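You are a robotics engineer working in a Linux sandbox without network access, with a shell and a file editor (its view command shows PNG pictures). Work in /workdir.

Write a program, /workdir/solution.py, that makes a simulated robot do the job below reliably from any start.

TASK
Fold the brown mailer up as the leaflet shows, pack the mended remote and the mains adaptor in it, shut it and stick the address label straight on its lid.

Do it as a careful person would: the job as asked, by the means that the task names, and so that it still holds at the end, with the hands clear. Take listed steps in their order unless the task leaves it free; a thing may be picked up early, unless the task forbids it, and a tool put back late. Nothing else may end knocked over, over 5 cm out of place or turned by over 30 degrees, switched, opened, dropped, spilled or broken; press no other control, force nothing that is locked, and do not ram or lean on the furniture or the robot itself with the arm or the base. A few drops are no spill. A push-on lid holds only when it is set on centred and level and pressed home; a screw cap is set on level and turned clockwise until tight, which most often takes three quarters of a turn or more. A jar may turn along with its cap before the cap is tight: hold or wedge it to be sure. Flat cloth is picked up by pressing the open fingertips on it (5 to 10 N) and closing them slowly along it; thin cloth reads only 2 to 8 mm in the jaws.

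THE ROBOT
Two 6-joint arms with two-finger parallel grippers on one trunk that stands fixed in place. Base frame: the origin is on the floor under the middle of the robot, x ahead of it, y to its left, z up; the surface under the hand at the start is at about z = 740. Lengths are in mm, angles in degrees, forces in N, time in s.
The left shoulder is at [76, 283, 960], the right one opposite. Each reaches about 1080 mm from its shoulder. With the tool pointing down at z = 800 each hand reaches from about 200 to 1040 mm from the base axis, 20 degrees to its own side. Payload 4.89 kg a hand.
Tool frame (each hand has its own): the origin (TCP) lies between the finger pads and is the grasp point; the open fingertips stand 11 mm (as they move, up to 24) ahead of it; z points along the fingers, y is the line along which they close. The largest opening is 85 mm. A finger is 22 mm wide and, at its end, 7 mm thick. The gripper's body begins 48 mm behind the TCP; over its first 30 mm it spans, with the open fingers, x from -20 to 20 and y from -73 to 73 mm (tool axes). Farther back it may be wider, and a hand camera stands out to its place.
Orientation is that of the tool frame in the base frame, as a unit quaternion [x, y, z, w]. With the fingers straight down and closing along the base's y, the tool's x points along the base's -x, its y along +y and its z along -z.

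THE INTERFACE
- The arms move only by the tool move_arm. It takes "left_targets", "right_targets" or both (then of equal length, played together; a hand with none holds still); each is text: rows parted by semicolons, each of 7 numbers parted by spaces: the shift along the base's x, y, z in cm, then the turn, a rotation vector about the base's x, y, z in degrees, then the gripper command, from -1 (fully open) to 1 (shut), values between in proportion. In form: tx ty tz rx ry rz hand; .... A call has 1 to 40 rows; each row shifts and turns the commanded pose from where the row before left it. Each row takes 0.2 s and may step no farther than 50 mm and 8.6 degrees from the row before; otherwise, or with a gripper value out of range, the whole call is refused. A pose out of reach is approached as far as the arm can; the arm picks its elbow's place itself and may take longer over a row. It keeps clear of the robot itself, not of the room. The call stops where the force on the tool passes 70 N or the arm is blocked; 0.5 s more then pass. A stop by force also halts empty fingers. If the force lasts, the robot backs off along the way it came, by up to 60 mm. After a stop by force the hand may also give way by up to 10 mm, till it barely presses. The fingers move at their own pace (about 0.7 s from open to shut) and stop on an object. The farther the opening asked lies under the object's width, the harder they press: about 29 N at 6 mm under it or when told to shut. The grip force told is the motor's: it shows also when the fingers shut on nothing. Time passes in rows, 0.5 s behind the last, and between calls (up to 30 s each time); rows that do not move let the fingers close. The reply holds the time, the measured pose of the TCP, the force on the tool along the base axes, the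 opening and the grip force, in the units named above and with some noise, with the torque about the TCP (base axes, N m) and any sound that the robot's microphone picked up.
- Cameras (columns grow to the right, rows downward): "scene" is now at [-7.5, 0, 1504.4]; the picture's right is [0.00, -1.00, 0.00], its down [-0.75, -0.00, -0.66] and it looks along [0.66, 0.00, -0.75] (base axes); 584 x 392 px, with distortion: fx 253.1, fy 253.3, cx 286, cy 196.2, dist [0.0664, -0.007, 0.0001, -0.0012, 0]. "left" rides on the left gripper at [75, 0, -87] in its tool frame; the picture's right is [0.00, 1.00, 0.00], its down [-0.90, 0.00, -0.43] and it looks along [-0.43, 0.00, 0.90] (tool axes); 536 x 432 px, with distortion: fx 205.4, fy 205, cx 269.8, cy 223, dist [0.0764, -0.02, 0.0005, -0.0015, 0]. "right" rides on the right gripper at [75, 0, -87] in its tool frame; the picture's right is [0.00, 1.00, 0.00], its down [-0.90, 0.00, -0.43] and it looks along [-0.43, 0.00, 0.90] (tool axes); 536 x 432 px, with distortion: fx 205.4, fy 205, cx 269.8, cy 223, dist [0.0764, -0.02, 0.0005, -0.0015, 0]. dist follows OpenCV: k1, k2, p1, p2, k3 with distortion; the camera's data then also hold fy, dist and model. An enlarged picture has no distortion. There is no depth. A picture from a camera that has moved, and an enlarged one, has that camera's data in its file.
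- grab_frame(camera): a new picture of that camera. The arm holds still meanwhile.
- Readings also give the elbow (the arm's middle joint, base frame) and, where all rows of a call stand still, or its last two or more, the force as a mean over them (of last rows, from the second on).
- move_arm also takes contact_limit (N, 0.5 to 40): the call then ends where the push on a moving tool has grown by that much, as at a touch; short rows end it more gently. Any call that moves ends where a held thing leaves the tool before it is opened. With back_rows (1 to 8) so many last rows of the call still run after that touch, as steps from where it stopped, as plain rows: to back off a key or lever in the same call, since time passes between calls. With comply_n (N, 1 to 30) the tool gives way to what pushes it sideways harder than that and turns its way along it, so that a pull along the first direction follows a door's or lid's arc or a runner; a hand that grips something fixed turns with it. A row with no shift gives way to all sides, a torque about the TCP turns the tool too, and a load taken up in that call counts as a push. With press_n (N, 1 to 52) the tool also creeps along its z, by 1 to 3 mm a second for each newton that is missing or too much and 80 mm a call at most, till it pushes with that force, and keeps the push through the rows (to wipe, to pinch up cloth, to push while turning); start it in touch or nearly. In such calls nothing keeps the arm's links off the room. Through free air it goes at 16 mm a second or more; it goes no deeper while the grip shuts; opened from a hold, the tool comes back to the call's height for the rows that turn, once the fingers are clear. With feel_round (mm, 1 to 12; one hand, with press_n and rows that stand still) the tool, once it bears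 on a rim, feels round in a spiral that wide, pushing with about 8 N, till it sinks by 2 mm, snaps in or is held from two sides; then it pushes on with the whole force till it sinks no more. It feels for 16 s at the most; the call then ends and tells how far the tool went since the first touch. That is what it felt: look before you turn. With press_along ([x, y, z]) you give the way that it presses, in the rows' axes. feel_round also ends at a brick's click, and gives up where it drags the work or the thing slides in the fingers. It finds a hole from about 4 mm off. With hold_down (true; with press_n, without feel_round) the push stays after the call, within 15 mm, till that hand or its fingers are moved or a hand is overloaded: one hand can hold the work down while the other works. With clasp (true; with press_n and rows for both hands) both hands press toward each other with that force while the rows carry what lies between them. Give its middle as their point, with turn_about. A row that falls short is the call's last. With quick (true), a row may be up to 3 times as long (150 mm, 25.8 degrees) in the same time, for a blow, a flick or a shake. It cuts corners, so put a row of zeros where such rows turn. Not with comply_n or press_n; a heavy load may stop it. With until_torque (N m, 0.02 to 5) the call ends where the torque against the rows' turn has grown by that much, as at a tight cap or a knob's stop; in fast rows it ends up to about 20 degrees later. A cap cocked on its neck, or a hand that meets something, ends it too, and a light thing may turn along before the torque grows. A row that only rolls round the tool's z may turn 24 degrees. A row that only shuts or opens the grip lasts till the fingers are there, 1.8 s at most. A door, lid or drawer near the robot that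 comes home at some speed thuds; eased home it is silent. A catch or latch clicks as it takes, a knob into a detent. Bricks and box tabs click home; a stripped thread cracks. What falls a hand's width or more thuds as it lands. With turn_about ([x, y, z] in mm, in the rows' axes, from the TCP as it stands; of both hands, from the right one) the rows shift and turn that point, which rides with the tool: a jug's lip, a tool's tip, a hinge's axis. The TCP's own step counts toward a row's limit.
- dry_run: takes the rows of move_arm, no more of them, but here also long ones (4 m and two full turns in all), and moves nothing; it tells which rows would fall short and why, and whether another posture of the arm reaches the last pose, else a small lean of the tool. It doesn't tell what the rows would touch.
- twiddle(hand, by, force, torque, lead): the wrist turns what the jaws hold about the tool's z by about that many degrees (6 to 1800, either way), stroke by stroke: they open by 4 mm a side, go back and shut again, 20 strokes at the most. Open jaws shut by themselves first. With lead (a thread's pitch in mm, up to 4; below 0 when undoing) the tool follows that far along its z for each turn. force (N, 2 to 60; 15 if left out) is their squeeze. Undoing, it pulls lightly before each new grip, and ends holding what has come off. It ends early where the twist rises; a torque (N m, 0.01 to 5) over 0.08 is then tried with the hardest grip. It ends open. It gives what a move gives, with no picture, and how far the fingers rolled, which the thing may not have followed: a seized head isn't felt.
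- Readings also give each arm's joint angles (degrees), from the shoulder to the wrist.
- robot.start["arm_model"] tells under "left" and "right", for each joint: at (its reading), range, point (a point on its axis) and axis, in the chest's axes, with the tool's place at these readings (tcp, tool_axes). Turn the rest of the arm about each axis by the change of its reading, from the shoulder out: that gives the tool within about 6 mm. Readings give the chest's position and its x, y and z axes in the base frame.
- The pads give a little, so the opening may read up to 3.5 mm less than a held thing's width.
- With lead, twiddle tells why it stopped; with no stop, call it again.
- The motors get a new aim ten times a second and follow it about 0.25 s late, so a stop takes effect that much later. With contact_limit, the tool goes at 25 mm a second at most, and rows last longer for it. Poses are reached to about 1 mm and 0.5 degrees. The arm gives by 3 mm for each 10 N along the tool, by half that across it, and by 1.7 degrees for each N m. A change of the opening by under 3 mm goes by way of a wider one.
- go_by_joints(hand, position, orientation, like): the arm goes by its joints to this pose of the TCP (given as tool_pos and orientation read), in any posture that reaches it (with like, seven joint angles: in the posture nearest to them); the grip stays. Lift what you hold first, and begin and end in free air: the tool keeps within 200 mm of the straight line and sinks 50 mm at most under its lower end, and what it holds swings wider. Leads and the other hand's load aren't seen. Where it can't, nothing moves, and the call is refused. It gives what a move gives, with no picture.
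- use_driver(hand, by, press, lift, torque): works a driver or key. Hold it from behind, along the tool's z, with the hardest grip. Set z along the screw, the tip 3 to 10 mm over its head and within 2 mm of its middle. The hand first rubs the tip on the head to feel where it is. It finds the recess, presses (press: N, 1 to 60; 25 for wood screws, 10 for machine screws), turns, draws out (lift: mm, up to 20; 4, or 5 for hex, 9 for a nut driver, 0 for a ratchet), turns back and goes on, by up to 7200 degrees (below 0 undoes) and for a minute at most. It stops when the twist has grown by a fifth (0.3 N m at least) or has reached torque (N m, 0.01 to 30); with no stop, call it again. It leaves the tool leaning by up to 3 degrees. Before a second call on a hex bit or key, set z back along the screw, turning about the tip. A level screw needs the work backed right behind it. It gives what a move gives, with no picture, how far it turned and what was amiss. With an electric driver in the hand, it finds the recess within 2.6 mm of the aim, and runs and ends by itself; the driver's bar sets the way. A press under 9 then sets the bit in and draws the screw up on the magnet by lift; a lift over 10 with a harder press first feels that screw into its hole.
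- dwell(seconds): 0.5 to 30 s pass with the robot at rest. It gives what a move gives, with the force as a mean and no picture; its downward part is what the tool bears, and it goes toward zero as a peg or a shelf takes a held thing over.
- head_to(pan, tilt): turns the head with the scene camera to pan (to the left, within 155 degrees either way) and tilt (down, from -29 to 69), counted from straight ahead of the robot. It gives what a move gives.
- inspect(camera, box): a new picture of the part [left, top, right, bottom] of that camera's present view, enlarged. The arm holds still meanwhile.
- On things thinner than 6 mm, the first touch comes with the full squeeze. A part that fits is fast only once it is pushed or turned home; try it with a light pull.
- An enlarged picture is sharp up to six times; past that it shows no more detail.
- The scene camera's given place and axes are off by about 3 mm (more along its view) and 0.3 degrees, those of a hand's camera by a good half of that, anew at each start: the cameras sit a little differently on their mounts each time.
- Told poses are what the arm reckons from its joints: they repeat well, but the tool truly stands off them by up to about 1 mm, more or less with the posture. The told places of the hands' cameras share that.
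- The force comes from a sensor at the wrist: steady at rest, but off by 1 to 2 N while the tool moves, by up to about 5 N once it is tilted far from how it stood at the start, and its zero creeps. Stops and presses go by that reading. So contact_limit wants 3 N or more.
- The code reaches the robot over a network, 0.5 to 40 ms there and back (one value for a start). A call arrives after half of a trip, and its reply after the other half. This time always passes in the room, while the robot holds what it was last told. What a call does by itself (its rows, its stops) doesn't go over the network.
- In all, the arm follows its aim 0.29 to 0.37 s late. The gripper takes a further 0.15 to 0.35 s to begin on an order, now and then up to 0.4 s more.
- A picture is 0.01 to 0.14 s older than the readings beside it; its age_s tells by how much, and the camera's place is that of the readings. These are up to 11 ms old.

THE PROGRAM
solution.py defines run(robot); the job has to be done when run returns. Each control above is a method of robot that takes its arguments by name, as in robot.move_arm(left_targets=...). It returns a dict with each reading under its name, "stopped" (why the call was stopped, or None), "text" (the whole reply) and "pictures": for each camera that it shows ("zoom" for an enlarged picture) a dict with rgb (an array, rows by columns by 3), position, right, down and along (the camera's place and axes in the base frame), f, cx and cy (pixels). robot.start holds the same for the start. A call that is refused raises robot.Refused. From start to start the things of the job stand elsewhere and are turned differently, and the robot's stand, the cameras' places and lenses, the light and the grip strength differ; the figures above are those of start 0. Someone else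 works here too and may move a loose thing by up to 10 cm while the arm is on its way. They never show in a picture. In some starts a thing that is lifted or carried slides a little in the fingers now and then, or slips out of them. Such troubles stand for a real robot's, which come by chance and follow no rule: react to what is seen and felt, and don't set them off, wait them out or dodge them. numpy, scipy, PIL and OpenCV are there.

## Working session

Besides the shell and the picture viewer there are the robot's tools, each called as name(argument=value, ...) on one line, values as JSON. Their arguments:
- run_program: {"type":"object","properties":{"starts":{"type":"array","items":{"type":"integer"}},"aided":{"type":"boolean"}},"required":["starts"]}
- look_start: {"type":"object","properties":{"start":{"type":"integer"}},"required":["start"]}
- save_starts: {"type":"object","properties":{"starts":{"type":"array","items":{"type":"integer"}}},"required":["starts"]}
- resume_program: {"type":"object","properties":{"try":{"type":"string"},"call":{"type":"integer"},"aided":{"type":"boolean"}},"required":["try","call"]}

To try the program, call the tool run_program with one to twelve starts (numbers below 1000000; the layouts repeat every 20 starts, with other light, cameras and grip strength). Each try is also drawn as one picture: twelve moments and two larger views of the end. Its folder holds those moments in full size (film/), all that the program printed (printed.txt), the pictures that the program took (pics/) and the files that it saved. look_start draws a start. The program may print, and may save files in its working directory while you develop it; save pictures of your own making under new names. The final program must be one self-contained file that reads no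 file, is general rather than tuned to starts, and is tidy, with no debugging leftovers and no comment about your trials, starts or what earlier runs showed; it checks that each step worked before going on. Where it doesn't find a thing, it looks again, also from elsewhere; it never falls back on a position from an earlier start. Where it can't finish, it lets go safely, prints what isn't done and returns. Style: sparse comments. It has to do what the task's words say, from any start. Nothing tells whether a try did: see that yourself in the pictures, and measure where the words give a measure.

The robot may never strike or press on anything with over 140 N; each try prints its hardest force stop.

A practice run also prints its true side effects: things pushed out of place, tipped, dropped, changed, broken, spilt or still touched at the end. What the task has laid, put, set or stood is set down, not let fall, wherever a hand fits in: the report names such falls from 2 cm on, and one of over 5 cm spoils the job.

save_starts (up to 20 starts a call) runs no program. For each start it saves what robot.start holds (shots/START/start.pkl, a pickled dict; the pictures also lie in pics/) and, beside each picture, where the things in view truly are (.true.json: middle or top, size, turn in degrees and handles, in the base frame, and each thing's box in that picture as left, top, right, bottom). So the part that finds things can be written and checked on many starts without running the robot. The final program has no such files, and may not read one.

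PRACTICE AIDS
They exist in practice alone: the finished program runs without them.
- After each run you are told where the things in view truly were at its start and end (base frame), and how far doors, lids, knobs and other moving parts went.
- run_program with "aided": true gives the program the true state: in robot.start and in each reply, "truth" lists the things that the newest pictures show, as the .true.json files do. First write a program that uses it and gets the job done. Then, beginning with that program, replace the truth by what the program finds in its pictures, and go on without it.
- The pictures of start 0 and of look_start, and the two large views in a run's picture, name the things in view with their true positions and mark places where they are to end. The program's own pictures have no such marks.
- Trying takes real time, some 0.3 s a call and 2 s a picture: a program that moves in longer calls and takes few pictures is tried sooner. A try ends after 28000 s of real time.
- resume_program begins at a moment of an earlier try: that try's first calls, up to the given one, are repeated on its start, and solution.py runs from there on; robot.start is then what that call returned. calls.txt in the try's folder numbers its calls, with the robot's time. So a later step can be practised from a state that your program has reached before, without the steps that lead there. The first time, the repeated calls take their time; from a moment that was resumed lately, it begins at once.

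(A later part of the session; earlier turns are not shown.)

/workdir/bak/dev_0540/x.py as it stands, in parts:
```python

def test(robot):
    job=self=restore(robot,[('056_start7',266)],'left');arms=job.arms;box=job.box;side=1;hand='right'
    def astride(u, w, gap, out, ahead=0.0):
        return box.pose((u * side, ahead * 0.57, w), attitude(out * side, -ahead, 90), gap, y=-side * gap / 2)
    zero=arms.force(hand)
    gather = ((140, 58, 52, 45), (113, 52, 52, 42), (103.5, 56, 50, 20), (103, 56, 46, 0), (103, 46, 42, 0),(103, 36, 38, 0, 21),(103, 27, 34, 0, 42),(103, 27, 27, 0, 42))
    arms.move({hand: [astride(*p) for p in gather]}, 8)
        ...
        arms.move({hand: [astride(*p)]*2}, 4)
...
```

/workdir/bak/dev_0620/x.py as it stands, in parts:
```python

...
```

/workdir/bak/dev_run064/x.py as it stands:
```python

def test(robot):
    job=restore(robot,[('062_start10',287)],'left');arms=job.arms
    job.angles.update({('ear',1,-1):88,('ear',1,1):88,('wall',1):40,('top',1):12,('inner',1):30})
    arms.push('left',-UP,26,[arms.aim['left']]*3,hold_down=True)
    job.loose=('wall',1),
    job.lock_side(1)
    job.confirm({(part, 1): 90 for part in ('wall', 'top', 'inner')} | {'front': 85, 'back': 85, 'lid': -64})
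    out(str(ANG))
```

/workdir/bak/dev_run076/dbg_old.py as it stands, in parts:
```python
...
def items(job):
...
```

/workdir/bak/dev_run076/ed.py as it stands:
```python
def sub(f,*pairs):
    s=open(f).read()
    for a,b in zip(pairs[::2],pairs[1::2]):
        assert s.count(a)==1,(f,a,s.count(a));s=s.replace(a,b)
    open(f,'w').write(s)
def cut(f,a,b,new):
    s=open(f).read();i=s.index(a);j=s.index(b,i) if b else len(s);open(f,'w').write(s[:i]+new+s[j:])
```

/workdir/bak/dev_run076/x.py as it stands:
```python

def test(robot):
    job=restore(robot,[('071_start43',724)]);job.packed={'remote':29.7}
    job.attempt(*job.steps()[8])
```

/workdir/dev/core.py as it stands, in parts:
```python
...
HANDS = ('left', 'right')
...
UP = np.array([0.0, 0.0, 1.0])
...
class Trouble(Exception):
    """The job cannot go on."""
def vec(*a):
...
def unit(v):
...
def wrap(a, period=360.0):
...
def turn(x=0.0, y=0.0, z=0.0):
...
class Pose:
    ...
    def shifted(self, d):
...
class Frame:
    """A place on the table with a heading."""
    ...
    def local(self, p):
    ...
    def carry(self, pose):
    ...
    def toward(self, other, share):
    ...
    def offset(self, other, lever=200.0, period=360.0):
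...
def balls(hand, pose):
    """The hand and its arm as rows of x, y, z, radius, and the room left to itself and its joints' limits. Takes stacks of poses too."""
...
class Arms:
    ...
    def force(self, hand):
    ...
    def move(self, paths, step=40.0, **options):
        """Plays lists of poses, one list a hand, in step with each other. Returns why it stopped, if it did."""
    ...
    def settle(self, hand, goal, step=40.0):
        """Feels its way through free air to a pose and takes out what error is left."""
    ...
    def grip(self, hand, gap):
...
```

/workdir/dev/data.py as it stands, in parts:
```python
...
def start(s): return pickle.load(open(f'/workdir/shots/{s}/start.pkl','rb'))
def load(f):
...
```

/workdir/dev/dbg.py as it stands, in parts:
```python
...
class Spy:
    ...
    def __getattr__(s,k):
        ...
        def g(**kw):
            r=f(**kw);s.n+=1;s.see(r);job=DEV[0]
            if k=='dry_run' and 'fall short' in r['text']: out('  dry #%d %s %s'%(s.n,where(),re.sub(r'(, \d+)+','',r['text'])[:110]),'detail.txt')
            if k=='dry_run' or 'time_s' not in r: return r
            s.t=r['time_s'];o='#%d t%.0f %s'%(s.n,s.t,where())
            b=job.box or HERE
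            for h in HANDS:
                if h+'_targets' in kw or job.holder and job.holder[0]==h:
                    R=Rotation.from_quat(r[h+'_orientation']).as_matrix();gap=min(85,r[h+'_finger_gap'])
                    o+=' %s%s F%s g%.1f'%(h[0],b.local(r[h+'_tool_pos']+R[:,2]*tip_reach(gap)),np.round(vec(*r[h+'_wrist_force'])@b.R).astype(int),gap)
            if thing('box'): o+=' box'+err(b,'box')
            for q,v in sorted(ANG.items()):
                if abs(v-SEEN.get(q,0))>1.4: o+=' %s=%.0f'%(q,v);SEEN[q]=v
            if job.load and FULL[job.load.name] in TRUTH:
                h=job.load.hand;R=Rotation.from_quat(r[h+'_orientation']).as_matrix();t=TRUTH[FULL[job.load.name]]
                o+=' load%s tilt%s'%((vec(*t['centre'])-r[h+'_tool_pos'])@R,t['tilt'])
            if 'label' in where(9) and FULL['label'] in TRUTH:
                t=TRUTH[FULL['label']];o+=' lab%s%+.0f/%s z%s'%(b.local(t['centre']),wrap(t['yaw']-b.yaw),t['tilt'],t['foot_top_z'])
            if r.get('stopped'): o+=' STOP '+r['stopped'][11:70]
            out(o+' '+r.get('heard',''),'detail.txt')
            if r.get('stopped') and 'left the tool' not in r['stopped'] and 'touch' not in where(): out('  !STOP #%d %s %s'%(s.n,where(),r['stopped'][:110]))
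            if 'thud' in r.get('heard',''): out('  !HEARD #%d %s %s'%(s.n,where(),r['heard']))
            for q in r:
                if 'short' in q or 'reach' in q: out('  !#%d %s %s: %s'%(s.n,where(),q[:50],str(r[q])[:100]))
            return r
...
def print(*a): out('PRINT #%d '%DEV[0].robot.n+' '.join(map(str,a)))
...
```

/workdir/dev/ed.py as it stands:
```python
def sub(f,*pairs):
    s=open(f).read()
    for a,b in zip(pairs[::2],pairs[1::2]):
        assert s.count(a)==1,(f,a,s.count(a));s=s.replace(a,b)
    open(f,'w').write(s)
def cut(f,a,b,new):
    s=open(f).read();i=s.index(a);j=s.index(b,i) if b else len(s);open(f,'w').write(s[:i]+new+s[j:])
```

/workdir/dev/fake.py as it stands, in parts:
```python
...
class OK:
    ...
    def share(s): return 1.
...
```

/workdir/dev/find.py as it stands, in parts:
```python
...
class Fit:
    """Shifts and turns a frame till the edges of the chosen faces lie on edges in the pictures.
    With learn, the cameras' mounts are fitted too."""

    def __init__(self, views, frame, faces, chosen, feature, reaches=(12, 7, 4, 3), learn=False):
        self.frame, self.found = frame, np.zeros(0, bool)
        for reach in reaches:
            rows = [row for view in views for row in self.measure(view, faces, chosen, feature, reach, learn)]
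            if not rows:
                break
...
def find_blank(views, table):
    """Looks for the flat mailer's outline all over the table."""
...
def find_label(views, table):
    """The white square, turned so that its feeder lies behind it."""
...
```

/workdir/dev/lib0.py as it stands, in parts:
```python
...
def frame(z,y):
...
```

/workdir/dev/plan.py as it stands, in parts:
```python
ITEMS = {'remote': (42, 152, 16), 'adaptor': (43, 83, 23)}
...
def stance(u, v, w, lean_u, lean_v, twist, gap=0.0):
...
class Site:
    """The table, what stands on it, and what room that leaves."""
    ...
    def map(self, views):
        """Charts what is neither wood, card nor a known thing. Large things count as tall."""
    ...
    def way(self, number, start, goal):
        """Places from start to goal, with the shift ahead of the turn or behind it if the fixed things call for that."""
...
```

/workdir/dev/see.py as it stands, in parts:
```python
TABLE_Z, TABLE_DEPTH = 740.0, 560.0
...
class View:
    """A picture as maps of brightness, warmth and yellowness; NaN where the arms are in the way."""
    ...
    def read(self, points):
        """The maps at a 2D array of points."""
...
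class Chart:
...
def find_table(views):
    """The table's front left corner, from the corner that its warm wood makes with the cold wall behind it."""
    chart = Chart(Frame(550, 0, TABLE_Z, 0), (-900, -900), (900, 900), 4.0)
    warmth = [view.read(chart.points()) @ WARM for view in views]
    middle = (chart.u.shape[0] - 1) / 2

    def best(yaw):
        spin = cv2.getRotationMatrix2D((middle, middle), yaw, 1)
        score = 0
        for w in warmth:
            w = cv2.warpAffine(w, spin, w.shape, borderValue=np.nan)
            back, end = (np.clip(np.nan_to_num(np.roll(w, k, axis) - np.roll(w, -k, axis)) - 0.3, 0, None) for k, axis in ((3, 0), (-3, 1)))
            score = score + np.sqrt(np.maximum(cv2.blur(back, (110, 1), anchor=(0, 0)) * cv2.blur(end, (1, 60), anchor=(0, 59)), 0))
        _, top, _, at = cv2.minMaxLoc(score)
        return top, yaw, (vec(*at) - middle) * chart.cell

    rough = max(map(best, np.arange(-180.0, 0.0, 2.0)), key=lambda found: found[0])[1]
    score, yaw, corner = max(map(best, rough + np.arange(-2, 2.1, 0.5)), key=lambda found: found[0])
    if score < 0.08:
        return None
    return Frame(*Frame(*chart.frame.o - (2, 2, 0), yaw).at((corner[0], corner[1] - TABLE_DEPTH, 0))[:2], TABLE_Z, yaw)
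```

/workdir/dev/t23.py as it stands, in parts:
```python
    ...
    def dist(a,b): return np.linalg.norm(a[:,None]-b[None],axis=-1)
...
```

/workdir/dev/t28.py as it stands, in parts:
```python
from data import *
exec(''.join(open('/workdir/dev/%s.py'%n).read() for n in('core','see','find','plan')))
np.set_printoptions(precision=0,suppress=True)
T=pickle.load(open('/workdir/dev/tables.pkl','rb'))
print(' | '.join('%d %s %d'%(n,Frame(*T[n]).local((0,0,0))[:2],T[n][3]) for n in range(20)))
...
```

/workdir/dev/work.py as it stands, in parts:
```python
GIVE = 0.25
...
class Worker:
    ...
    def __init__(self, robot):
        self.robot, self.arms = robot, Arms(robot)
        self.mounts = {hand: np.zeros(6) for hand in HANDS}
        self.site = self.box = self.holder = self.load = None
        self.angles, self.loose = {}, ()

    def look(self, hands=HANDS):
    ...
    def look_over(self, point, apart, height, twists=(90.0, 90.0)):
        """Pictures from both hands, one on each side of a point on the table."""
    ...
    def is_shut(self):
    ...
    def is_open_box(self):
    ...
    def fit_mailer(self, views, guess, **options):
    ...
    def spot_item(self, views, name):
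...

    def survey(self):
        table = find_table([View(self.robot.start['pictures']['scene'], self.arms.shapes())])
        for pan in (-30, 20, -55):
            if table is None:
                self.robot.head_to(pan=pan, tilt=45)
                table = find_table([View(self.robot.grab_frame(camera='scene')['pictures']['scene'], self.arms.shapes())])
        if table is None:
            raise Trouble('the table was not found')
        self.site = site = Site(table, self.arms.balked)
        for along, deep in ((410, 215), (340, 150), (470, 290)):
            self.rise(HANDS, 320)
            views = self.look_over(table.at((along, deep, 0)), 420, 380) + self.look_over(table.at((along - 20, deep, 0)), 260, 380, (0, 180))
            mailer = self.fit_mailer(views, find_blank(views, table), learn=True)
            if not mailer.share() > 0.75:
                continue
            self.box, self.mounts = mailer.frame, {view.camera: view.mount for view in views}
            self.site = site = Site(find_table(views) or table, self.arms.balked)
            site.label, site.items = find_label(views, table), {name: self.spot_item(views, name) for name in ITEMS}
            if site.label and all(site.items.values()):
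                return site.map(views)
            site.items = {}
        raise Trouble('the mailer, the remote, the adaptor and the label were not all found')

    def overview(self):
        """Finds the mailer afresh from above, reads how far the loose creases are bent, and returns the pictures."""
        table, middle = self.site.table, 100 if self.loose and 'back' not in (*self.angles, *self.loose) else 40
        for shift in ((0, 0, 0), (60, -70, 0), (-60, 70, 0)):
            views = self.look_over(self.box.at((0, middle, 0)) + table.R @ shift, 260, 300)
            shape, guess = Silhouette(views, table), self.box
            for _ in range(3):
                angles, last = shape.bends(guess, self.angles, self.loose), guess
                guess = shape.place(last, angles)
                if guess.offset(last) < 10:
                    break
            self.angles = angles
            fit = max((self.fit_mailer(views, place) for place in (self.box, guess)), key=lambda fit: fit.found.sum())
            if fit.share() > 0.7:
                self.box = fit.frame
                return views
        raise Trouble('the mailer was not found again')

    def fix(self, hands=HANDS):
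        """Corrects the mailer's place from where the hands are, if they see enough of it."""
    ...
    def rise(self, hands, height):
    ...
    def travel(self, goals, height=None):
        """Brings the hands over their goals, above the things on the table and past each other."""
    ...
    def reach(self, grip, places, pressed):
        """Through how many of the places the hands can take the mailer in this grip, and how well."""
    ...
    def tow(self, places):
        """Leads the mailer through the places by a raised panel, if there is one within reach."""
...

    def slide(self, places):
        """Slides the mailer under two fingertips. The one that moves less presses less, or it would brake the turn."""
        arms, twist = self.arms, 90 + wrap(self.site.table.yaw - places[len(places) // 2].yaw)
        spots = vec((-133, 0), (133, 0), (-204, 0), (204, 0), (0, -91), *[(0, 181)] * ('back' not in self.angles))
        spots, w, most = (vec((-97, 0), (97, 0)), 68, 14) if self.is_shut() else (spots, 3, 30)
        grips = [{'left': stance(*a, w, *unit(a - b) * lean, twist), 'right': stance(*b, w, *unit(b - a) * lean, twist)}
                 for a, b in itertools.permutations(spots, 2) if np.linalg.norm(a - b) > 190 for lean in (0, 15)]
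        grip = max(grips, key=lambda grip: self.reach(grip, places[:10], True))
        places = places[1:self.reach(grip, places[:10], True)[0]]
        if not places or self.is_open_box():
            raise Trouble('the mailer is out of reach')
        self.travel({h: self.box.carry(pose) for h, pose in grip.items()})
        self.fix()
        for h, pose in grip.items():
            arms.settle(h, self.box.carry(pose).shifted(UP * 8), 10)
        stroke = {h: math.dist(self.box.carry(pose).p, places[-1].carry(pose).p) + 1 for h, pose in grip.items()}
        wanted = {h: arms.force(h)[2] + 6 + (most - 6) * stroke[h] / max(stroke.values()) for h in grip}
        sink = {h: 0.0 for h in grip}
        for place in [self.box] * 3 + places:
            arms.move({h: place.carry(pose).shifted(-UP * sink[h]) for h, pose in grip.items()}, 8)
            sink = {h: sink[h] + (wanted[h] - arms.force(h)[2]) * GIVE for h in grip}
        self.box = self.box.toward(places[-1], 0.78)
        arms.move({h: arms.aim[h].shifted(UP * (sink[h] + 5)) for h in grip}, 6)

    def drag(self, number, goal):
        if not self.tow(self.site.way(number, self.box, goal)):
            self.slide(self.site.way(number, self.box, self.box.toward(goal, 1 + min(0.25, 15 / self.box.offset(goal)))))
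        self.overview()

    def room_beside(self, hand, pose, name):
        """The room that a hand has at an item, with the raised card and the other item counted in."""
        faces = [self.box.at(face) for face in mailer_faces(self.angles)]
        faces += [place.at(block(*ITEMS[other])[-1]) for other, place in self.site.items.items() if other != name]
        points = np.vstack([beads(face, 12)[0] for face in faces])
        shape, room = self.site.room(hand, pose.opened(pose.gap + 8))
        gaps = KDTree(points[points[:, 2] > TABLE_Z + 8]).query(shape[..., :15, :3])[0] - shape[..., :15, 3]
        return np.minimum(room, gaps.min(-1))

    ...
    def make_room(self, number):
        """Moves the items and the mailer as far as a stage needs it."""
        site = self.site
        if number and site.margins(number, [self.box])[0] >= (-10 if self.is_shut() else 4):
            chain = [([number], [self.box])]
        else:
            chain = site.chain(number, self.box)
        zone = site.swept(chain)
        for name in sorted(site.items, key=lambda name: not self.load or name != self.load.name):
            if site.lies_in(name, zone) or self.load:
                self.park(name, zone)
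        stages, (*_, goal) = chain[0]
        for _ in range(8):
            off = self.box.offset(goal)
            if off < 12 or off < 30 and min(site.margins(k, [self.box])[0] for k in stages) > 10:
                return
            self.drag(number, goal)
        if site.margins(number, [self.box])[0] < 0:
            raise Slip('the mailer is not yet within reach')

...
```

```bash
cd /workdir/dev; python3 - <<'E'
from ed import *
sub('find.py',
'''    """The table's front left corner, from the corner that its warm wood makes with the cold wall behind it."""
''','''    """The table's front left corner, from the corner that its warm wood makes with the cold wall behind it. The robot stands before it."""
''',
'''        _, top, _, at = cv2.minMaxLoc(score)
        return top, yaw, (vec(*at) - middle) * chart.cell
''','''        u, v, _ = Frame(*chart.frame.o, yaw).local((0, 0, TABLE_Z))
        before = (np.abs(chart.u - u + 200) < 550) & (np.abs(chart.v - v - TABLE_DEPTH - 350) < 270)
        _, top, _, at = cv2.minMaxLoc(score * before)
        return top, yaw, (vec(*at) - middle) * chart.cell
''')
E
cat > t27.py <<'E'
from data import *
src=''.join(open('/workdir/dev/%s.py'%n).read() for n in('core','see','find','plan'))
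src=src.replace("    if score < 0.08:","    global SC;SC=score,max(best(a)[0] for a in np.arange(-180.,0,4) if abs(a-yaw)>15)\n    if score < 0.08:")
exec(src)
T=pickle.load(open('/workdir/dev/tables.pkl','rb'))
o=[]
for n in map(int,sys.argv[1:]):
    st=start(n)
    shapes=np.vstack([balls(h,Pose(st[h+'_tool_pos'],Rotation.from_quat(st[h+'_orientation']).as_matrix(),85))[0] for h in HANDS])
    V={c:View(p,shapes,c) for c,p in st['pictures'].items()};s='%d:'%n;t=Frame(*T[n%20])
    for cams in (('scene','left','right'),):
        f=find_table([V[c] for c in cams])
        s+=' %s s%.2f/%.2f'%(f and '%d/%+d'%(np.linalg.norm(f.at((400,250,0))-t.at((400,250,0))),wrap(f.yaw-t.yaw)),*SC)
        if f and abs(wrap(f.yaw-t.yaw))>5: s+=' org%s'%f.local((0,0,740)).round()
    o.append(s)
print(' | '.join(o))
E
(python3 t27.py 0 1 2 3 4 5 6 7 8 9 10 11 12 13 14 15 16 17 18 19 > /tmp/a.txt &) ; python3 t27.py 83 100 101 102 103 104 105 107 109 111 112 113 115 117 119 123 129 132 133 143; sleep 5; cat /tmp/a.txt
```

```text
83: 4/+2 s0.36/0.21 | 100: 20/+0 s0.32/0.19 | 101: 15/+0 s0.36/0.20 | 102: 8/+0 s0.78/0.21 | 103: 4/+0 s0.88/0.18 | 104: 252/+89 s0.28/0.25 org[-574.  159.    0.] | 105: 6/+0 s0.76/0.17 | 107: 6/-1 s0.67/0.17 | 109: 8/+0 s0.85/0.25 | 111: 7/+2 s0.37/0.16 | 112: 8/+0 s0.50/0.23 | 113: 127/+90 s0.24/0.21 org[-186.  564.    0.] | 115: 5/+0 s0.49/0.17 | 117: 19/-1 s0.50/0.15 | 119: 8/+0 s0.68/0.18 | 123: 6/+0 s0.78/0.22 | 129: 8/+0 s0.66/0.23 | 132: 10/+0 s0.61/0.23 | 133: 8/+0 s0.65/0.20 | 143: 11/-1 s0.54/0.24
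0: 4/+0 s0.27/0.13 | 1: 4/+0 s0.61/0.22 | 2: 5/-1 s0.63/0.17 | 3: 0/+0 s0.70/0.21 | 4: 4/+1 s0.32/0.19 | 5: 0/+0 s0.61/0.18 | 6: 0/+0 s0.58/0.16 | 7: 3/+0 s0.66/0.16 | 8: 5/-1 s0.72/0.19 | 9: 0/+0 s0.73/0.24 | 10: 16/-2 s0.48/0.21 | 11: 5/+1 s0.68/0.19 | 12: 5/+0 s0.76/0.24 | 13: 0/+0 s0.66/0.19 | 14: 3/+0 s0.72/0.19 | 15: 4/+0 s0.53/0.19 | 16: 5/+0 s0.71/0.19 | 17: 26/-4 s0.50/0.23 | 18: 8/+0 s0.61/0.18 | 19: 5/-1 s0.73/0.19Traceback (most recent call last):
  File "<stdin>", line 2, in <module>
  File "/workdir/dev/ed.py", line 4, in sub
    assert s.count(a)==1,(f,a,s.count(a));s=s.replace(a,b)
           ^^^^^^^^^^^^^
AssertionError: ('find.py', '    """The table\'s front left corner, from the corner that its warm wood makes with the cold wall behind it."""\n', 0)
```

```bash
cd /workdir/dev; grep -n "front left corner" *.py | cut -c1-160
```

```text
see.py:85:    """The table's front left corner, from the corner that its warm wood makes with the cold wall behind it."""
```

```bash
cd /workdir/dev; python3 - <<'E'
from ed import *
sub('see.py',
'''    """The table's front left corner, from the corner that its warm wood makes with the cold wall behind it."""
''','''    """The table's front left corner, from the corner that its warm wood makes with the cold wall. The robot stands before it."""
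''',
'''        _, top, _, at = cv2.minMaxLoc(score)
        return top, yaw, (vec(*at) - middle) * chart.cell
''','''        u, v, _ = Frame(*chart.frame.o, yaw).local((0, 0, TABLE_Z))
        before = (np.abs(chart.u - u + 200) < 550) & (np.abs(chart.v - v - TABLE_DEPTH - 350) < 270)
        _, top, _, at = cv2.minMaxLoc(score * before)
        return top, yaw, (vec(*at) - middle) * chart.cell
''')
E
(python3 t27.py 0 1 2 3 4 5 6 7 8 9 10 11 12 13 14 15 16 17 18 19 > /tmp/a.txt &) ; python3 t27.py 83 100 101 102 103 104 105 107 109 111 112 113 115 117 119 123 129 132 133 143; sleep 5; cat /tmp/a.txt
```

```text
83: 4/+2 s0.36/0.14 | 100: 20/+0 s0.32/0.10 | 101: 15/+0 s0.36/0.19 | 102: 8/+0 s0.78/0.20 | 103: 4/+0 s0.88/0.18 | 104: 0/+0 s0.26/0.08 | 105: 6/+0 s0.76/0.17 | 107: 6/-1 s0.67/0.17 | 109: 8/+0 s0.85/0.25 | 111: 7/+2 s0.37/0.16 | 112: 8/+0 s0.50/0.12 | 113: 25/+7 s0.22/0.09 org[ -84. -197.    0.] | 115: 5/+0 s0.49/0.17 | 117: 19/-1 s0.50/0.15 | 119: 8/+0 s0.68/0.18 | 123: 6/+0 s0.78/0.17 | 129: 8/+0 s0.66/0.18 | 132: 10/+0 s0.61/0.13 | 133: 8/+0 s0.65/0.18 | 143: 11/-1 s0.54/0.12
0: 4/+0 s0.27/0.06 | 1: 4/+0 s0.61/0.22 | 2: 5/-1 s0.63/0.17 | 3: 0/+0 s0.70/0.19 | 4: 4/+1 s0.32/0.09 | 5: 0/+0 s0.61/0.18 | 6: 0/+0 s0.58/0.16 | 7: 3/+0 s0.66/0.16 | 8: 5/-1 s0.72/0.19 | 9: 0/+0 s0.73/0.22 | 10: 16/-2 s0.48/0.21 | 11: 5/+1 s0.68/0.19 | 12: 5/+0 s0.76/0.20 | 13: 0/+0 s0.66/0.19 | 14: 3/+0 s0.72/0.19 | 15: 4/+0 s0.53/0.19 | 16: 5/+0 s0.71/0.19 | 17: 26/-4 s0.50/0.23 | 18: 8/+0 s0.61/0.18 | 19: 5/-1 s0.73/0.19
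```

```bash
cd /workdir/dev; cat off.py; ls ../runs | tail -14; ls ../runs/076_start81 | head; cat fake.py
```

```text
# offline access to recorded looks
import sys,pickle,time
sys.path.insert(0,'/workdir/dev')
exec(''.join(open('/workdir/dev/%s.py'%n).read() for n in('core','see','find','plan','work','job','res')))
from mont import mont
np.set_printoptions(precision=1,suppress=True,linewidth=200)
FULL={'remote':'mended remote','adaptor':'mains adaptor','label':'address label','box':'brown mailer'}
def true(r,n='box'):
    t=r['truth'].get(FULL[n]);return t and Frame(*t['centre'][:2],740.,t['yaw'])
def err(f,t,per=360): return '%s%+.1f'%(f.local(t.o)[:2],wrap(t.yaw-f.yaw,per)) if t and f else '-'
KEY={'front':'fW','back':'bW','lid':'Lid','flap':'T'}
for s_,n_ in((-1,'L'),(1,'R')): KEY.update({('wing',s_):n_+'Lidw',('wall',s_):n_+'oW',('top',s_):n_+'Wt',('inner',s_):n_+'iW',('ear',s_,-1):n_+'fE',('ear',s_,1):n_+'bE'})
def true_angles(r): return {k:r['ang'].get(v,0) for k,v in KEY.items()}
def draw(f,view,frame=None,faces=(),scale=2,crop=None):
    im=cv2.resize(np.array(Image.open(f).convert('RGB')),None,fx=scale,fy=scale,interpolation=cv2.INTER_CUBIC)
    for face in faces:
        o=np.vstack([np.linspace(a,b,5) for a,b in zip(face,np.roll(face,-1,0))])
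        cv2.polylines(im,[np.round(((view.pixels(frame.at(o))+.5)*scale-.5)*16).astype(np.int32)],True,(0,255,0),1,cv2.LINE_AA,4)
    if crop:
        c=(view.pixels(frame.at((0,20,40)))*scale).astype(int);im=np.pad(im,((crop,crop),(crop,crop),(0,0)))[max(0,c[1]):max(0,c[1])+2*crop,max(0,c[0]):max(0,c[0])+2*crop]
    return im
def sheet(ims,cols):
    h=max(i.shape[0] for i in ims);w=max(i.shape[1] for i in ims);S=np.zeros((h*-(-len(ims)//cols),w*cols,3),np.uint8)
    for k,i in enumerate(ims): S[k//cols*h:k//cols*h+i.shape[0],k%cols*w:k%cols*w+i.shape[1]]=i
    Image.fromarray(S).save('/workdir/pics/m.jpg',quality=88)
075_start43
076_start80
076_start81
076_start83
076_start84
076_start85
076_start86
076_start89
076_start90
076_start92
076_start93
076_start94
076_start98
077_start81
calls.txt
detail.txt
film
film.png
log.txt
pics
printed.txt
rec.pkl
solution.py
from data import *
import re,time,traceback
src=''.join(open('/workdir/dev/%s.py'%n).read() for n in('core','see','find','plan','work','job'))
src=re.sub(r"raise (Slip|Balk)\(.*","pass",src).replace('GIVE = 0.25','GIVE = 0.0').replace("self.load = None\n            self.seek","return\n            self.seek")
exec(src)
np.set_printoptions(precision=0,suppress=True,linewidth=200)
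T=pickle.load(open('/workdir/dev/tables.pkl','rb'))
def fr(t): return Frame(*t['centre'][:2],740,t['yaw'])
class Fake:
    Refused=KeyboardInterrupt
    def __init__(s,n):
        st=start(n);s.P={h:Pose(st[h+'_tool_pos'],Rotation.from_quat(st[h+'_orientation']).as_matrix(),85) for h in HANDS};s.rec=[];s.stage='';s.start=s.rep();s.t=0
    def rep(s):
        r={'stopped':None,'text':''}
        for h,p in s.P.items():
            r.update({h+'_tool_pos':p.p.copy(),h+'_orientation':Rotation.from_matrix(p.R).as_quat(),h+'_finger_gap':p.gap,h+'_wrist_force':[0,0,0],h+'_ft_torque':[0,0,0]})
        return r
    def move_arm(s,**k):
        rows={h:[list(map(float,r.split())) for r in k[h+'_targets'].split(';')] for h in HANDS if h+'_targets' in k}
        assert len({len(r) for r in rows.values()})==1
        f=sys._getframe();names=[]
        while f: names.append(f.f_code.co_name);f=f.f_back
        tag='/'.join([n for n in names[::-1] if n not in('<module>','attempt','go','move','_play','move_arm','confirm','look_over','begin')][-3:])
        for i in range(len(next(iter(rows.values())))):
            for h in rows:
                r=rows[h][i];p=s.P[h];assert np.linalg.norm(r[:3])<=5 and np.linalg.norm(r[3:6])<=8.6,(r,tag)
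                s.P[h]=Pose(p.p+np.array(r[:3])*10,turn(*r[3:6])@p.R,(1-r[6])*42.5)
            s.t+=max(.2,np.linalg.norm(r[:3])*.4*('contact_limit' in k));s.rec.append((tag,dict(s.P)))
        s.t+=.5
        return s.rep()
    def dry_run(s,**k):
        assert all(0<len(v.split(';'))<=40 for v in k.values());return {'text':'ok'}
    def dwell(s,seconds): s.t+=seconds;return s.rep()
class OK:
    def __init__(s,views,frame,*a,**k): s.frame=frame
    def share(s): return 1.
Fit=OK;OK.found=np.ones(3)
class Silhouette:
    def __init__(s,*a): pass
    def place(s,f,a): return f
    def bends(s,f,a,l): return a
def go(n):
    t0=time.time();f=Fake(n);job=Job(f);job.look=lambda hands=0:[]
    tr=truth(n);site=job.site=Site(Frame(*T[n]),job.arms.balked);table=site.table
    job.rise(HANDS,320);job.look_over(table.at((410,215,0)),420,380);job.look_over(table.at((390,215,0)),260,380,(0,180))
    site.label=fr(tr['address label']);site.items={'remote':fr(tr['mended remote']),'adaptor':fr(tr['mains adaptor'])};job.box=fr(tr['brown mailer'])
    p=f'/workdir/runs/048_start{n}/survey.pkl'
    if glob.glob(p):
        D=pickle.load(open(p,'rb'));site.map([View(D[c],D['shapes'],c) for c in HANDS])
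    else:
        m=site.chart.fill([site.table.at(rectangle(420,200)+(765,460,0))]);site.tall=site.clutter=site.chart.distance(m)
    ev=[]
    for name in ('tow','slide','park'):
        def w(*a,g=getattr(job,name),name=name):
            r=g(*a);r is False or ev.append(name[0]+str(k)+(':%s%d'%(a[0][0],min(math.dist(site.items[a[0]].o[:2],SHOULDER[h][:2]) for h in HANDS)) if name=='park' else ''))
            return r
        setattr(job,name,w)
    try:
        for k,step in enumerate(job.steps()): job.attempt(*step)
    except Trouble as e: print(n,'TROUBLE',step[1],e,f.rec[-1][0])
    S={h:stack([P[h] for _,P in f.rec]) for h in HANDS};bad={}
    for h in HANDS: S[h].gap=30
    (a,l),(b,r)=(site.room(h,S[h],False) for h in HANDS);sp=np.minimum(spacing(a[:,15:],b),spacing(a,b[:,15:]))-10;hh=spacing(a[:,:15],b[:,:15])+10
    for k,(tag,_) in enumerate(f.rec):
        for key,v in (('L',l[k]),('R',r[k]),('S',sp[k]),('H',hh[k])):
            if v<3: bad[tag+':'+key]=min(bad.get(tag+':'+key,99),int(v))
    print(n,'t%d cpu%d'%(f.t,time.time()-t0),' '.join(ev),bad,flush=True)
    return job,f
if __name__=='__main__':
    for n in map(int,sys.argv[1:]): go(n)
```

```bash
cd /workdir/dev; python3 - <<'E'
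import pickle,glob,numpy as np
T=pickle.load(open('tables.pkl','rb'))
for f in sorted(glob.glob('../runs/07[0-6]_start*/rec.pkl')):
    n=int(f.split('start')[1].split('/')[0])
    try: R=pickle.load(open(f,'rb'))
    except Exception as e: continue
    if not R or 'survey' not in R[0]['where']: continue
    a,b,t=np.array(R[0]['table']),np.array(R[-1]['table']),np.array(T[n%20])
    print(n,(a-t)[[0,1,3]].round(),(b-t)[[0,1,3]].round(),end=' | ')
E
grep -E 'PRINT|!|Trace|Error|^tow|^slide' ../runs/076_start81/log.txt | cut -c1-170|head -30; echo; grep -E 'PRINT|!|Trace|Error|^tow|^slide' ../runs/077_start81/log.txt | cut -c1-170|head; cat x.py; for d in ../runs/076_*; do grep -cE '^slide' $d/log.txt; done | tr '\n' ' '
```

```text
43 [12. -3.  0.] [ 3.  9. -2.] | 46 [-8.  6. -0.] [ -4. -11.   0.] | 48 [3. 3. 0.] [  5. -23.   0.] | 49 [-11.   1.   1.] [-4.  8.  0.] | 50 [ -6. -11.   0.] [ -5. -25.   1.] | 51 [ -0. -15.   2.] [  4. -23.   2.] | 53 [-8. -4.  0.] [-8. -4.  0.] | 63 [-4. -4.  0.] [-4. -8.  0.] | 69 [-0.  7. -0.] [0. 4. 0.] | 72 [ 4. -4.  0.] [ 4. -8.  0.] | 43 [12. -3.  0.] [0. 0. 0.] | 49 [-11.   1.   1.] [-4.  8.  0.] | 80 [  4. -20.   0.] [ 0. -8.  0.] | 81 [12. -0.  0.] [ -6. -17.   0.] | 84 [ 4. -4.  0.] [-3. -5.  0.] | 85 [-10.  -3.  -0.] [-1.  0. -0.] | 86 [-8. -0. -0.] [ -4. -11.   0.] | 89 [-3. -2.  2.] [-0.  7. -0.] | 90 [-10.  -8.  -0.] [  3. -36.   2.] | 92 [16. -4.  0.] [ 8.  1. -2.] | 93 [ 0. -4.  0.] [-8.  0.  0.] | 94 [ 4. -0. -0.] [8. 3. 0.] | 98 [-16. -11.   0.] [ -8. -11.  -1.] |  !STOP #67 drag/drag/slide stopped in row 3 (left hand): the force on the tool passed its limit at 70 N (the readings are from after the 
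PRINT #67 Trying again to crease the right wing: a hand ran into something.
 !STOP #87 drag/drag/slide stopped in row 2 (left hand): the force on the tool passed its limit at 70 N (the readings are from after the 
PRINT #87 Trying again to crease the right wing: a hand ran into something.
slide #121 by [-164.6 8.7]-52 left [36.3 28.5]+33.5
 !STOP #133 drag/drag/slide stopped in row 2 (left hand): the force on the tool passed its limit at 70 N (the readings are from after the 
PRINT #133 Trying again to crease the right wing: a hand ran into something.
 !STOP #153 drag/drag/slide stopped in row 2 (left hand): the force on the tool passed its limit at 70 N (the readings are from after the 
PRINT #153 Trying again to crease the right wing: a hand ran into something.
 !STOP #172 drag/drag/slide stopped in row 2 (left hand): the force on the tool passed its limit at 70 N (the readings are from after the 
PRINT #172 Trying again to crease the right wing: a hand ran into something.
 !STOP #192 drag/drag/slide stopped in row 2 (left hand): the force on the tool passed its limit at 70 N (the readings are from after the 
PRINT #192 Trying again to crease the right wing: a hand ran into something.
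PRINT #192 Stopped: it did not work in six tries. Not done: crease the right wing, crease the left wing, crease the tuck flap, raise the back wall, raise the front wall, 

 !STOP #87 test/trial stopped in row 2 (left hand): the force on the tool passed its limit at 70 N (the readings are from after the 
 !STOP #109 test/trial stopped in row 2 (left hand): the force on the tool passed its limit at 70 N (the readings are from after the 
 !STOP #180 test/trial stopped in row 2 (left hand): the force on the tool passed its limit at 70 N (the readings are from after the 

def test(robot):
    job=restore(robot,[('076_start81',59)]);arms=job.arms
    for h in HANDS: out('%s %s'%(h,leans(h,Pose(arms.pose(h).p,job.box.R.T@arms.pose(h).R,0))))
    tw=90+wrap(job.site.table.yaw-job.box.yaw)
    def trial(tag,spots,N,step,move,lean=0,gap=0,leanv=0,chunk=14,twist=tw):
        b=thing('box');job.box=b
        grip={h:stance(*s,3,lean*SIDE[h],leanv,twist,gap) for h,s in zip(HANDS,spots)}
        job.travel({h:b.carry(p) for h,p in grip.items()},20)
        arms.move({h:b.carry(p).shifted(UP*6) for h,p in grip.items()},10)
        zero={h:arms.force(h)[2] for h in HANDS};sink={h:0 for h in HANDS}
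        places=[b.moved(move[0]*t,move[1]*t,move[2]*t) for t in np.linspace(0,1,4)[1:]];g=places[-1];res='ok';ws=[]
        try:
            for k,place in enumerate([b]*3+places):
                arms.move({h:place.carry(p).shifted(-UP*sink[h]) for h,p in grip.items()},step)
                sink={h:sink[h]+(N+zero[h]-arms.force(h)[2])*GIVE for h in HANDS}
                ws.append('%.1f/%.1f'%tuple(arms.tip(h)[2]-740 for h in HANDS))
        except Slip: res='STOP%d'%k
        job.rise(HANDS,20)
        a=thing('box')
        eff=[ (a.at((*s,0))-b.at((*s,0)))@unit(g.at((*s,0))-b.at((*s,0))+1e-6)/max(1,np.linalg.norm(g.at((*s,0))-b.at((*s,0)))) for s in spots]
        out('T %s N%s %s eff %.2f %.2f w %s'%(tag,N,res,*eff,' '.join(ws[2:])))
    S=((-204,0),(133,0))
    for tag,N,step,o in (('base',30,8,{}),('lean',30,8,dict(lean=15)),('leanv',30,8,dict(leanv=-15)),('both',30,8,dict(lean=15,leanv=-10)),('n22',22,8,{}),('open',30,8,dict(gap=30)),('slow',30,2,{})):
        for k in (1,-1): trial(tag,S,N,step,(-36*k,10*k,-2*k),**o)
1 1 0 1 1 3 2 2 1 1 3 3 
```

```bash
cd /workdir/dev; grep '^T ' ../runs/077_start81/log.txt | cut -c1-150; grep -n -B8 -A1 'STOP' ../runs/076_start81/detail.txt | grep -v '\*\*' | cut -c1-190 | head -48
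```

```text
T base N30 ok eff 0.68 0.68 w 2.3/2.5 2.3/2.3 2.5/2.3 2.4/2.3
T base N30 ok eff 0.77 0.83 w 2.3/2.3 2.4/2.4 2.4/2.3 2.4/2.5
T lean N30 STOP3 eff 0.10 0.09 w 2.8/2.8
T lean N30 ok eff 0.82 0.82 w 2.9/2.7 2.6/2.8 2.4/2.9 2.6/2.7
T leanv N30 STOP5 eff 0.57 0.56 w 5.1/5.1 4.9/4.9 5.0/5.1
T leanv N30 ok eff 0.74 0.73 w 5.1/5.1 5.3/5.0 5.2/5.1 5.2/5.3
T both N30 ok eff 0.69 0.69 w 4.1/4.6 4.1/4.4 3.8/4.5 3.8/4.4
T both N30 ok eff 0.67 0.70 w 4.0/4.5 3.9/4.7 3.9/4.7 3.9/4.7
T n22 N22 ok eff 0.66 0.65 w 2.6/2.5 2.4/2.4 2.5/2.4 2.4/2.3
T n22 N22 ok eff 0.71 0.68 w 2.6/2.5 2.5/2.6 2.5/2.5 2.5/2.5
T open N30 ok eff 0.66 0.65 w 2.5/2.4 2.5/1.9 2.8/2.1 -0.8/2.0
T open N30 STOP3 eff 0.03 0.04 w 2.7/2.0
T slow N30 ok eff 0.81 0.78 w 2.4/2.4 2.2/2.4 2.4/2.4 2.5/2.3
T slow N30 ok eff 0.83 0.83 w 2.1/2.3 2.5/2.5 2.4/2.5 2.5/2.5
39-#43 t89 park/pick/settle r[-330.1 -69.2 16.5] F[0 0 0] g67.6 box[0.3 0.4]-0.3 
40-#44 t91 park/pick/grip r[-330.1 -69.2 11.6] F[0 0 0] g44.1 box[0.3 0.4]-0.3 
41-#45 t92 pick/refit/refit box[0.3 0.4]-0.3 
43-#47 t94 park/park/pick r[-330.2 -69.5 41.6] F[-1 0 -2] g44.1 box[0.3 0.4]-0.3 load[-1.8 -0.3 22.3] tilt0 
44-#48 t95 park/travel/rise r[-330.2 -69. 102.6] F[0 1 -2] g44.1 box[0.3 0.4]-0.3 load[-1.3 -0.3 22.3] tilt0 
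45-#50 t98 park/park/travel l[-377. 67.9 319.1] F[0 1 0] g0.0 r[-328.4 -147.7 102.6] F[0 1 -1] g44.1 box[0.3 0.4]-0.3 load[-1.2 0.2 21.3] tilt1 
46-#51 t102 park/set_down/settle r[-328.8 -147.4 31.4] F[1 1 -1] g44.1 box[0.3 0.4]-0.3 load[-1.5 -0.1 22.1] tilt1 
47:#52 t105 park/set_down/touch r[-328.7 -147.2 11.8] F[0 0 0] g44.1 box[0.3 0.4]-0.3 load[-1.7 0.1 21.5] tilt0 STOP row 11 (right hand): the force on the tool changed by as mu 
48-#53 t106 set_down/let_go/grip r[-328.7 -147.2 15.7] F[0 0 -1] g63.2 box[0.3 0.4]-0.3 
--
53-slide/fix #59 t113 [0.3 0.4]-0.3>[1.4 0.7]-0.4 0.98/317
54-#60 t117 drag/slide/settle l[-203.9 -2.6 9.7] F[1 -1 0] g0.0 box[1.4 0.7]-0.4 
55-#61 t118 drag/slide/settle l[-203.8 0.7 10.6] F[1 0 0] g0.0 box[1.4 0.7]-0.4 
56-#62 t122 drag/slide/settle r[132.3 -0.7 11.7] F[-1 0 -1] g0.0 box[1.4 0.7]-0.4 
57-#63 t123 drag/slide/settle r[133. 0.5 10.6] F[-1 0 0] g0.0 box[1.4 0.7]-0.4 
58-#64 t124 drag/drag/slide l[-204.2 0.7 4.5] F[1 -1 5] g0.0 r[132.8 0.1 4.4] F[-2 -1 4] g0.0 box[1.4 0.7]-0.4 
59-#65 t125 drag/drag/slide l[-204.1 0.6 4.] F[-1 -3 21] g0.0 r[132.9 0.1 4.] F[-2 -3 16] g0.0 box[1.4 0.7]-0.4 
60-#66 t126 drag/drag/slide l[-204.1 0.6 4.] F[-1 -4 24] g0.0 r[132.9 0.1 3.9] F[-3 -4 22] g0.0 box[1.4 0.7]-0.4 
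61:#67 t126 drag/drag/slide l[-206.1 2.8 4.9] F[0 0 4] g0.0 r[131.5 1.7 4.7] F[-3 1 3] g0.0 box[1.3 2.2]-0.4 STOP row 3 (left hand): the force on the tool passed its limit a 
--
74-slide/fix #79 t154 [0.2 0.7]-0.3>[1.2 0.9]-0.4 0.95/238
75-#80 t158 drag/slide/settle l[-203.7 1.1 11.] F[0 0 0] g0.0 box[1.2 0.9]-0.4 
76-#81 t158 drag/slide/settle l[-204. 0.4 10.9] F[0 0 0] g0.0 box[1.2 0.9]-0.4 
77-#82 t162 drag/slide/settle r[133.5 0.6 10.7] F[-1 0 0] g0.0 box[1.2 0.9]-0.4 
78-#83 t163 drag/drag/slide l[-204.3 -0.3 2.8] F[0 0 0] g0.0 r[133.2 0.4 2.8] F[-1 0 0] g0.0 box[1.2 0.9]-0.4 
79-#84 t164 drag/drag/slide l[-204.3 -0.3 2.4] F[-4 -4 18] g0.0 r[133.2 0.6 2.3] F[-1 -3 13] g0.0 box[1.2 0.9]-0.4 
80-#85 t165 drag/drag/slide l[-204.3 -0.3 2.3] F[-5 -5 26] g0.0 r[133.2 0.4 2.4] F[-1 -6 21] g0.0 box[1.2 0.9]-0.4 
81-#86 t167 drag/drag/slide l[-246.9 15.6 2.4] F[10 -5 26] g0.0 r[91.9 1.7 2.4] F[10 1 22] g0.0 box[-28.6 7.3]-2.4 
82:#87 t168 drag/drag/slide l[-247.8 16.8 2.7] F[1 0 3] g0.0 r[91.2 2.3 2.7] F[-1 0 1] g0.0 box[-28.6 7.3]-2.4 STOP row 2 (left hand): the force on the tool passed its limit a 
--
119-#124 t232 drag/slide/fix box[-0.4 0.]-0.5 
120-slide/fix #126 t232 [-0.4 0.]-0.5>[0.7 0.5]-0.4 0.96/253
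121-#127 t236 drag/slide/settle l[-203.9 0.2 10.7] F[1 0 1] g0.0 box[0.7 0.5]-0.4 
122-#128 t240 drag/slide/settle r[204. 0.7 10.8] F[-1 0 0] g0.0 box[0.7 0.5]-0.4 
123-#129 t240 drag/drag/slide l[-203.6 -0.2 4.8] F[1 -1 7] g0.0 r[203.8 1. 5.] F[-1 -1 4] g0.0 box[0.7 0.5]-0.4 
124-#130 t241 drag/drag/slide l[-203.6 -0.1 4.5] F[2 -3 17] g0.0 r[203.8 1. 4.6] F[-1 -4 17] g0.0 box[0.7 0.5]-0.4 
125-#131 t242 drag/drag/slide l[-203.6 -0.2 4.4] F[2 -3 23] g0.0 r[203.8 1. 4.5] F[-1 -6 24] g0.0 box[0.7 0.5]-0.4 
126-#132 t243 drag/drag/slide l[-207.2 9.2 4.4] F[2 -11 26] g0.0 r[202.1 -4.7 4.5] F[4 10 24] g0.0 box[-0.9 2.1]-1.4 
127:#133 t244 drag/drag/slide l[-210. 18.4 5.1] F[1 -1 5] g0.0 r[199.3 -12.3 5.3] F[0 -1 4] g0.0 box[-2.5 3.7]-3.4 STOP row 2 (left hand): the force on the tool passed its limit a 
--
140-slide/fix #145 t273 [0.4 0.6]-0.4>[1.2 0.9]-0.4 0.96/299
141-#146 t278 drag/slide/settle l[-203.5 0.9 11.2] F[1 0 0] g0.0 box[1.2 0.9]-0.4 
142-#147 t278 drag/slide/settle l[-204.5 -0. 11.3] F[1 0 0] g0.0 box[1.2 0.9]-0.4 
143-#148 t282 drag/slide/settle r[131.6 0.5 11.5] F[-1 0 0] g0.0 box[1.2 0.9]-0.4 
144-#149 t283 drag/slide/settle r[133.5 -0.4 10.6] F[-1 0 0] g0.0 box[1.2 0.9]-0.4 
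145-#150 t284 drag/drag/slide l[-204.6 -0.2 5.] F[1 -1 5] g0.0 r[133.9 -0.4 5.] F[0 0 3] g0.0 box[1.2 0.9]-0.4 
146-#151 t285 drag/drag/slide l[-204.5 -0.2 4.5] F[2 -5 22] g0.0 r[133.8 -0.3 4.5] F[0 -4 16] g0.0 box[1.2 0.9]-0.4 
147-#152 t286 drag/drag/slide l[-204.5 -0.2 4.5] F[3 -5 26] g0.0 r[133.6 -0.2 4.5] F[0 -6 22] g0.0 box[1.2 0.9]-0.4 
```

```bash
cd /workdir/dev; python3 - <<'E'
from ed import *
cut('work.py','    def survey(self):','    def overview(self):','''    def survey(self):
        first = [View(picture, self.arms.shapes()) for picture in self.robot.start['pictures'].values()]
        table = find_table(first)
        for pan in (-30, 20, -55):
            if table is None:
                self.robot.head_to(pan=pan, tilt=45)
                first.append(View(self.robot.grab_frame(camera='scene')['pictures']['scene'], self.arms.shapes()))
                table = find_table(first)
        if table is None:
            raise Trouble('the table was not found')
        self.site = Site(table, self.arms.balked)
        for along, deep in ((410, 215), (340, 150), (470, 290), (380, 250)):
            with contextlib.suppress(Slip):
                self.rise(HANDS, 320)
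                views = self.look_over(table.at((along, deep, 0)), 420, 380) + self.look_over(table.at((along - 20, deep, 0)), 260, 380, (0, 180))
                table = find_table(first + views) or table
                self.site = site = Site(table, self.arms.balked)
                mailer = self.fit_mailer(views, find_blank(views, table), learn=True)
                if not mailer.share() > 0.75:
                    continue
                self.box, self.mounts = mailer.frame, {view.camera: view.mount for view in views}
                label, items = find_label(views, table), {name: self.spot_item(views, name) for name in ITEMS}
                if label and all(items.values()):
                    site.label, site.items = label, items
                    return site.map(views)
        raise Trouble('the mailer, the remote, the adaptor and the label were not all found')

''')
cut('work.py','    def slide(self, places):','    def room_beside(','''    def slide(self, places):
        """Slides the mailer under two fingertips. The one that moves less presses less, or it would brake the turn."""
        arms, twist = self.arms, 90 + wrap(self.site.table.yaw - places[len(places) // 2].yaw)
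        spots = vec((-133, 0), (133, 0), (-204, 0), (204, 0), (0, -91), *[(0, 181)] * ('back' not in self.angles))
        spots, w, most = (vec((-97, 0), (97, 0)), 68, 14) if self.is_shut() else (spots, 3, self.weight)
        grips = [{'left': stance(*a, w, *unit(a - b) * lean, twist), 'right': stance(*b, w, *unit(b - a) * lean, twist)}
                 for a, b in itertools.permutations(spots, 2) if np.linalg.norm(a - b) > 190 for lean in (0, 15)]
        reaches = [self.reach(grip, places[:10], True) for grip in grips]
        (count, _), grip = max(zip(reaches, grips), key=lambda way: (way[0][0], way[0][1] - 900 * way[1]['left'].R[2, 2]))
        if count < 2 or self.is_open_box():
            raise Trouble('the mailer is out of reach')
        self.travel({h: self.box.carry(pose) for h, pose in grip.items()})
        self.fix()
        for h, pose in grip.items():
            arms.settle(h, self.box.carry(pose).shifted(UP * 8), 10)
        stroke = {h: math.dist(self.box.carry(pose).p, places[count - 1].carry(pose).p) + 1 for h, pose in grip.items()}
        wanted = {h: arms.force(h)[2] + 6 + (most - 6) * stroke[h] / max(stroke.values()) for h in grip}
        sink = {h: 0.0 for h in grip}
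        for place in [self.box] * 3 + places[1:count]:
            try:
                arms.move({h: place.carry(pose).shifted(-UP * sink[h]) for h, pose in grip.items()}, 4)
            except Slip:
                self.weight = max(14, self.weight - 3)
                break
            sink = {h: sink[h] + (wanted[h] - arms.force(h)[2]) * GIVE for h in grip}
        self.box = self.box.toward(place, 0.78)
        arms.move({h: arms.aim[h].shifted(UP * (sink[h] + 5)) for h in grip}, 6)

    def drag(self, number, goal):
        if not self.tow(self.site.way(number, self.box, goal)):
            self.slide(self.site.way(number, self.box, self.box.toward(goal, 1 + min(0.25, 15 / self.box.offset(goal)))))
        self.overview()

''')
sub('work.py',"        self.angles, self.loose = {}, ()\n","        self.angles, self.loose, self.weight = {}, (), 22\n",
"for _ in range(8):\n            off = self.box.offset(goal)","for _ in range(10):\n            off = self.box.offset(goal)")
E
grep -n "R\[2, 2\]" work.py
```

```text
135:        tip = pose.p[2] + pose.R[2, 2] * tip_reach(pose.gap)
273:        (count, _), grip = max(zip(reaches, grips), key=lambda way: (way[0][0], way[0][1] - 900 * way[1]['left'].R[2, 2]))
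```

```bash
cd /workdir/dev; python3 - <<'E'
from ed import *
cut('work.py',"        grips = [{'left': stance(*a, w,","        if count < 2 or",'''        ways = []
        for (a, b), lean in itertools.product(itertools.permutations(spots, 2), (0, 15)):
            if np.linalg.norm(a - b) > 190:
                grip = {'left': stance(*a, w, *unit(a - b) * lean, twist), 'right': stance(*b, w, *unit(b - a) * lean, twist)}
                count, merit = self.reach(grip, places[:10], True)
                ways.append((count, merit - 2 * lean, grip))
        count, _, grip = max(ways, key=lambda way: way[:2])
''')
E
(python3 fake.py 1 3 > /tmp/f1.txt 2>&1 &); python3 fake.py 13 0 2>&1 | cut -c1-600; sleep 10; cut -c1-600 /tmp/f1.txt
```

```text
13 t1293 cpu54 p0:r421 p0:a334 s0 t3 t6 t7 {}
0 t1224 cpu36 p0:r577 p0:a747 s0 t7 {}
1 t1335 cpu37 p0:r550 p0:a293 s0 s0 s0 t6 t7 {}
3 t1332 cpu46 p0:r330 p0:a621 s0 s0 t3 t5 t7 {}
```

```bash
cd /workdir/dev; ./mk.sh; cat > unused.py <<'E'
import ast,collections,re
src=open('/workdir/solution.py').read();t=ast.parse(src)
used=collections.Counter()
for n in ast.walk(t):
    if isinstance(n,ast.Name) and isinstance(n.ctx,ast.Load): used[n.id]+=1
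    if isinstance(n,ast.Attribute) and isinstance(n.ctx,ast.Load): used[n.attr]+=1
for n in ast.walk(t):
    if isinstance(n,(ast.FunctionDef,ast.ClassDef)) and not used[n.name] and n.name not in('run','__init__'): print('def',n.name)
    if isinstance(n,ast.Attribute) and isinstance(n.ctx,ast.Store) and not used[n.attr]: print('attr',n.attr)
    if isinstance(n,(ast.Import,ast.ImportFrom)):
        for a in n.names:
            if not used[a.asname or a.name]: print('import',a.name)
    if isinstance(n,ast.FunctionDef):
        loads={x.id for x in ast.walk(n) if isinstance(x,ast.Name) and isinstance(x.ctx,ast.Load)}
        for x in ast.walk(n):
            if isinstance(x,ast.Name) and isinstance(x.ctx,ast.Store) and x.id not in loads and x.id!='_': print('local',n.name,x.id)
        for a in n.args.args:
            if a.arg not in loads and a.arg!='self': print('arg',n.name,a.arg)
for n in t.body:
    if isinstance(n,ast.Assign):
        for x in ast.walk(n):
            if isinstance(x,ast.Name) and isinstance(x.ctx,ast.Store) and not used[x.id]: print('global',x.id)
import builtins
defined={x.id for x in ast.walk(t) if isinstance(x,ast.Name) and isinstance(x.ctx,ast.Store)}|{x.name for x in ast.walk(t) if isinstance(x,(ast.FunctionDef,ast.ClassDef))}|{x.arg for x in ast.walk(t) if isinstance(x,ast.arg)}|{a.asname or a.name for x in ast.walk(t) if isinstance(x,(ast.Import,ast.ImportFrom)) for a in x.names}|set(dir(builtins))|{x.name for x in ast.walk(t) if isinstance(x,ast.ExceptHandler)}
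print('undefined',{x.id for x in ast.walk(t) if isinstance(x,ast.Name)}-defined)
print('longest',sorted(map(len,src.splitlines()))[-12:])
print(re.findall(r'truth|open\(|pickle|start \d',src))
E
python3 unused.py; grep -n '#' ../solution.py; awk 'length>150{print FILENAME":"FNR": "length}' core.py see.py find.py plan.py work.py job.py
```

```text
1703 ../solution.py
undefined set()
longest [147, 149, 150, 150, 151, 151, 154, 155, 155, 158, 159, 173]
[]
1466:        # The hand rises while it shuts, or the tabs would jam on the floor.
1471:        # An eased grip slides down the wall, so that the palm comes to bear on its top.
1576:        # Drawing the lid forward stands the back wall upright.
find.py:131: 159
plan.py:41: 173
plan.py:126: 151
work.py:241: 151
work.py:335: 158
work.py:337: 154
job.py:212: 155
job.py:316: 155
```

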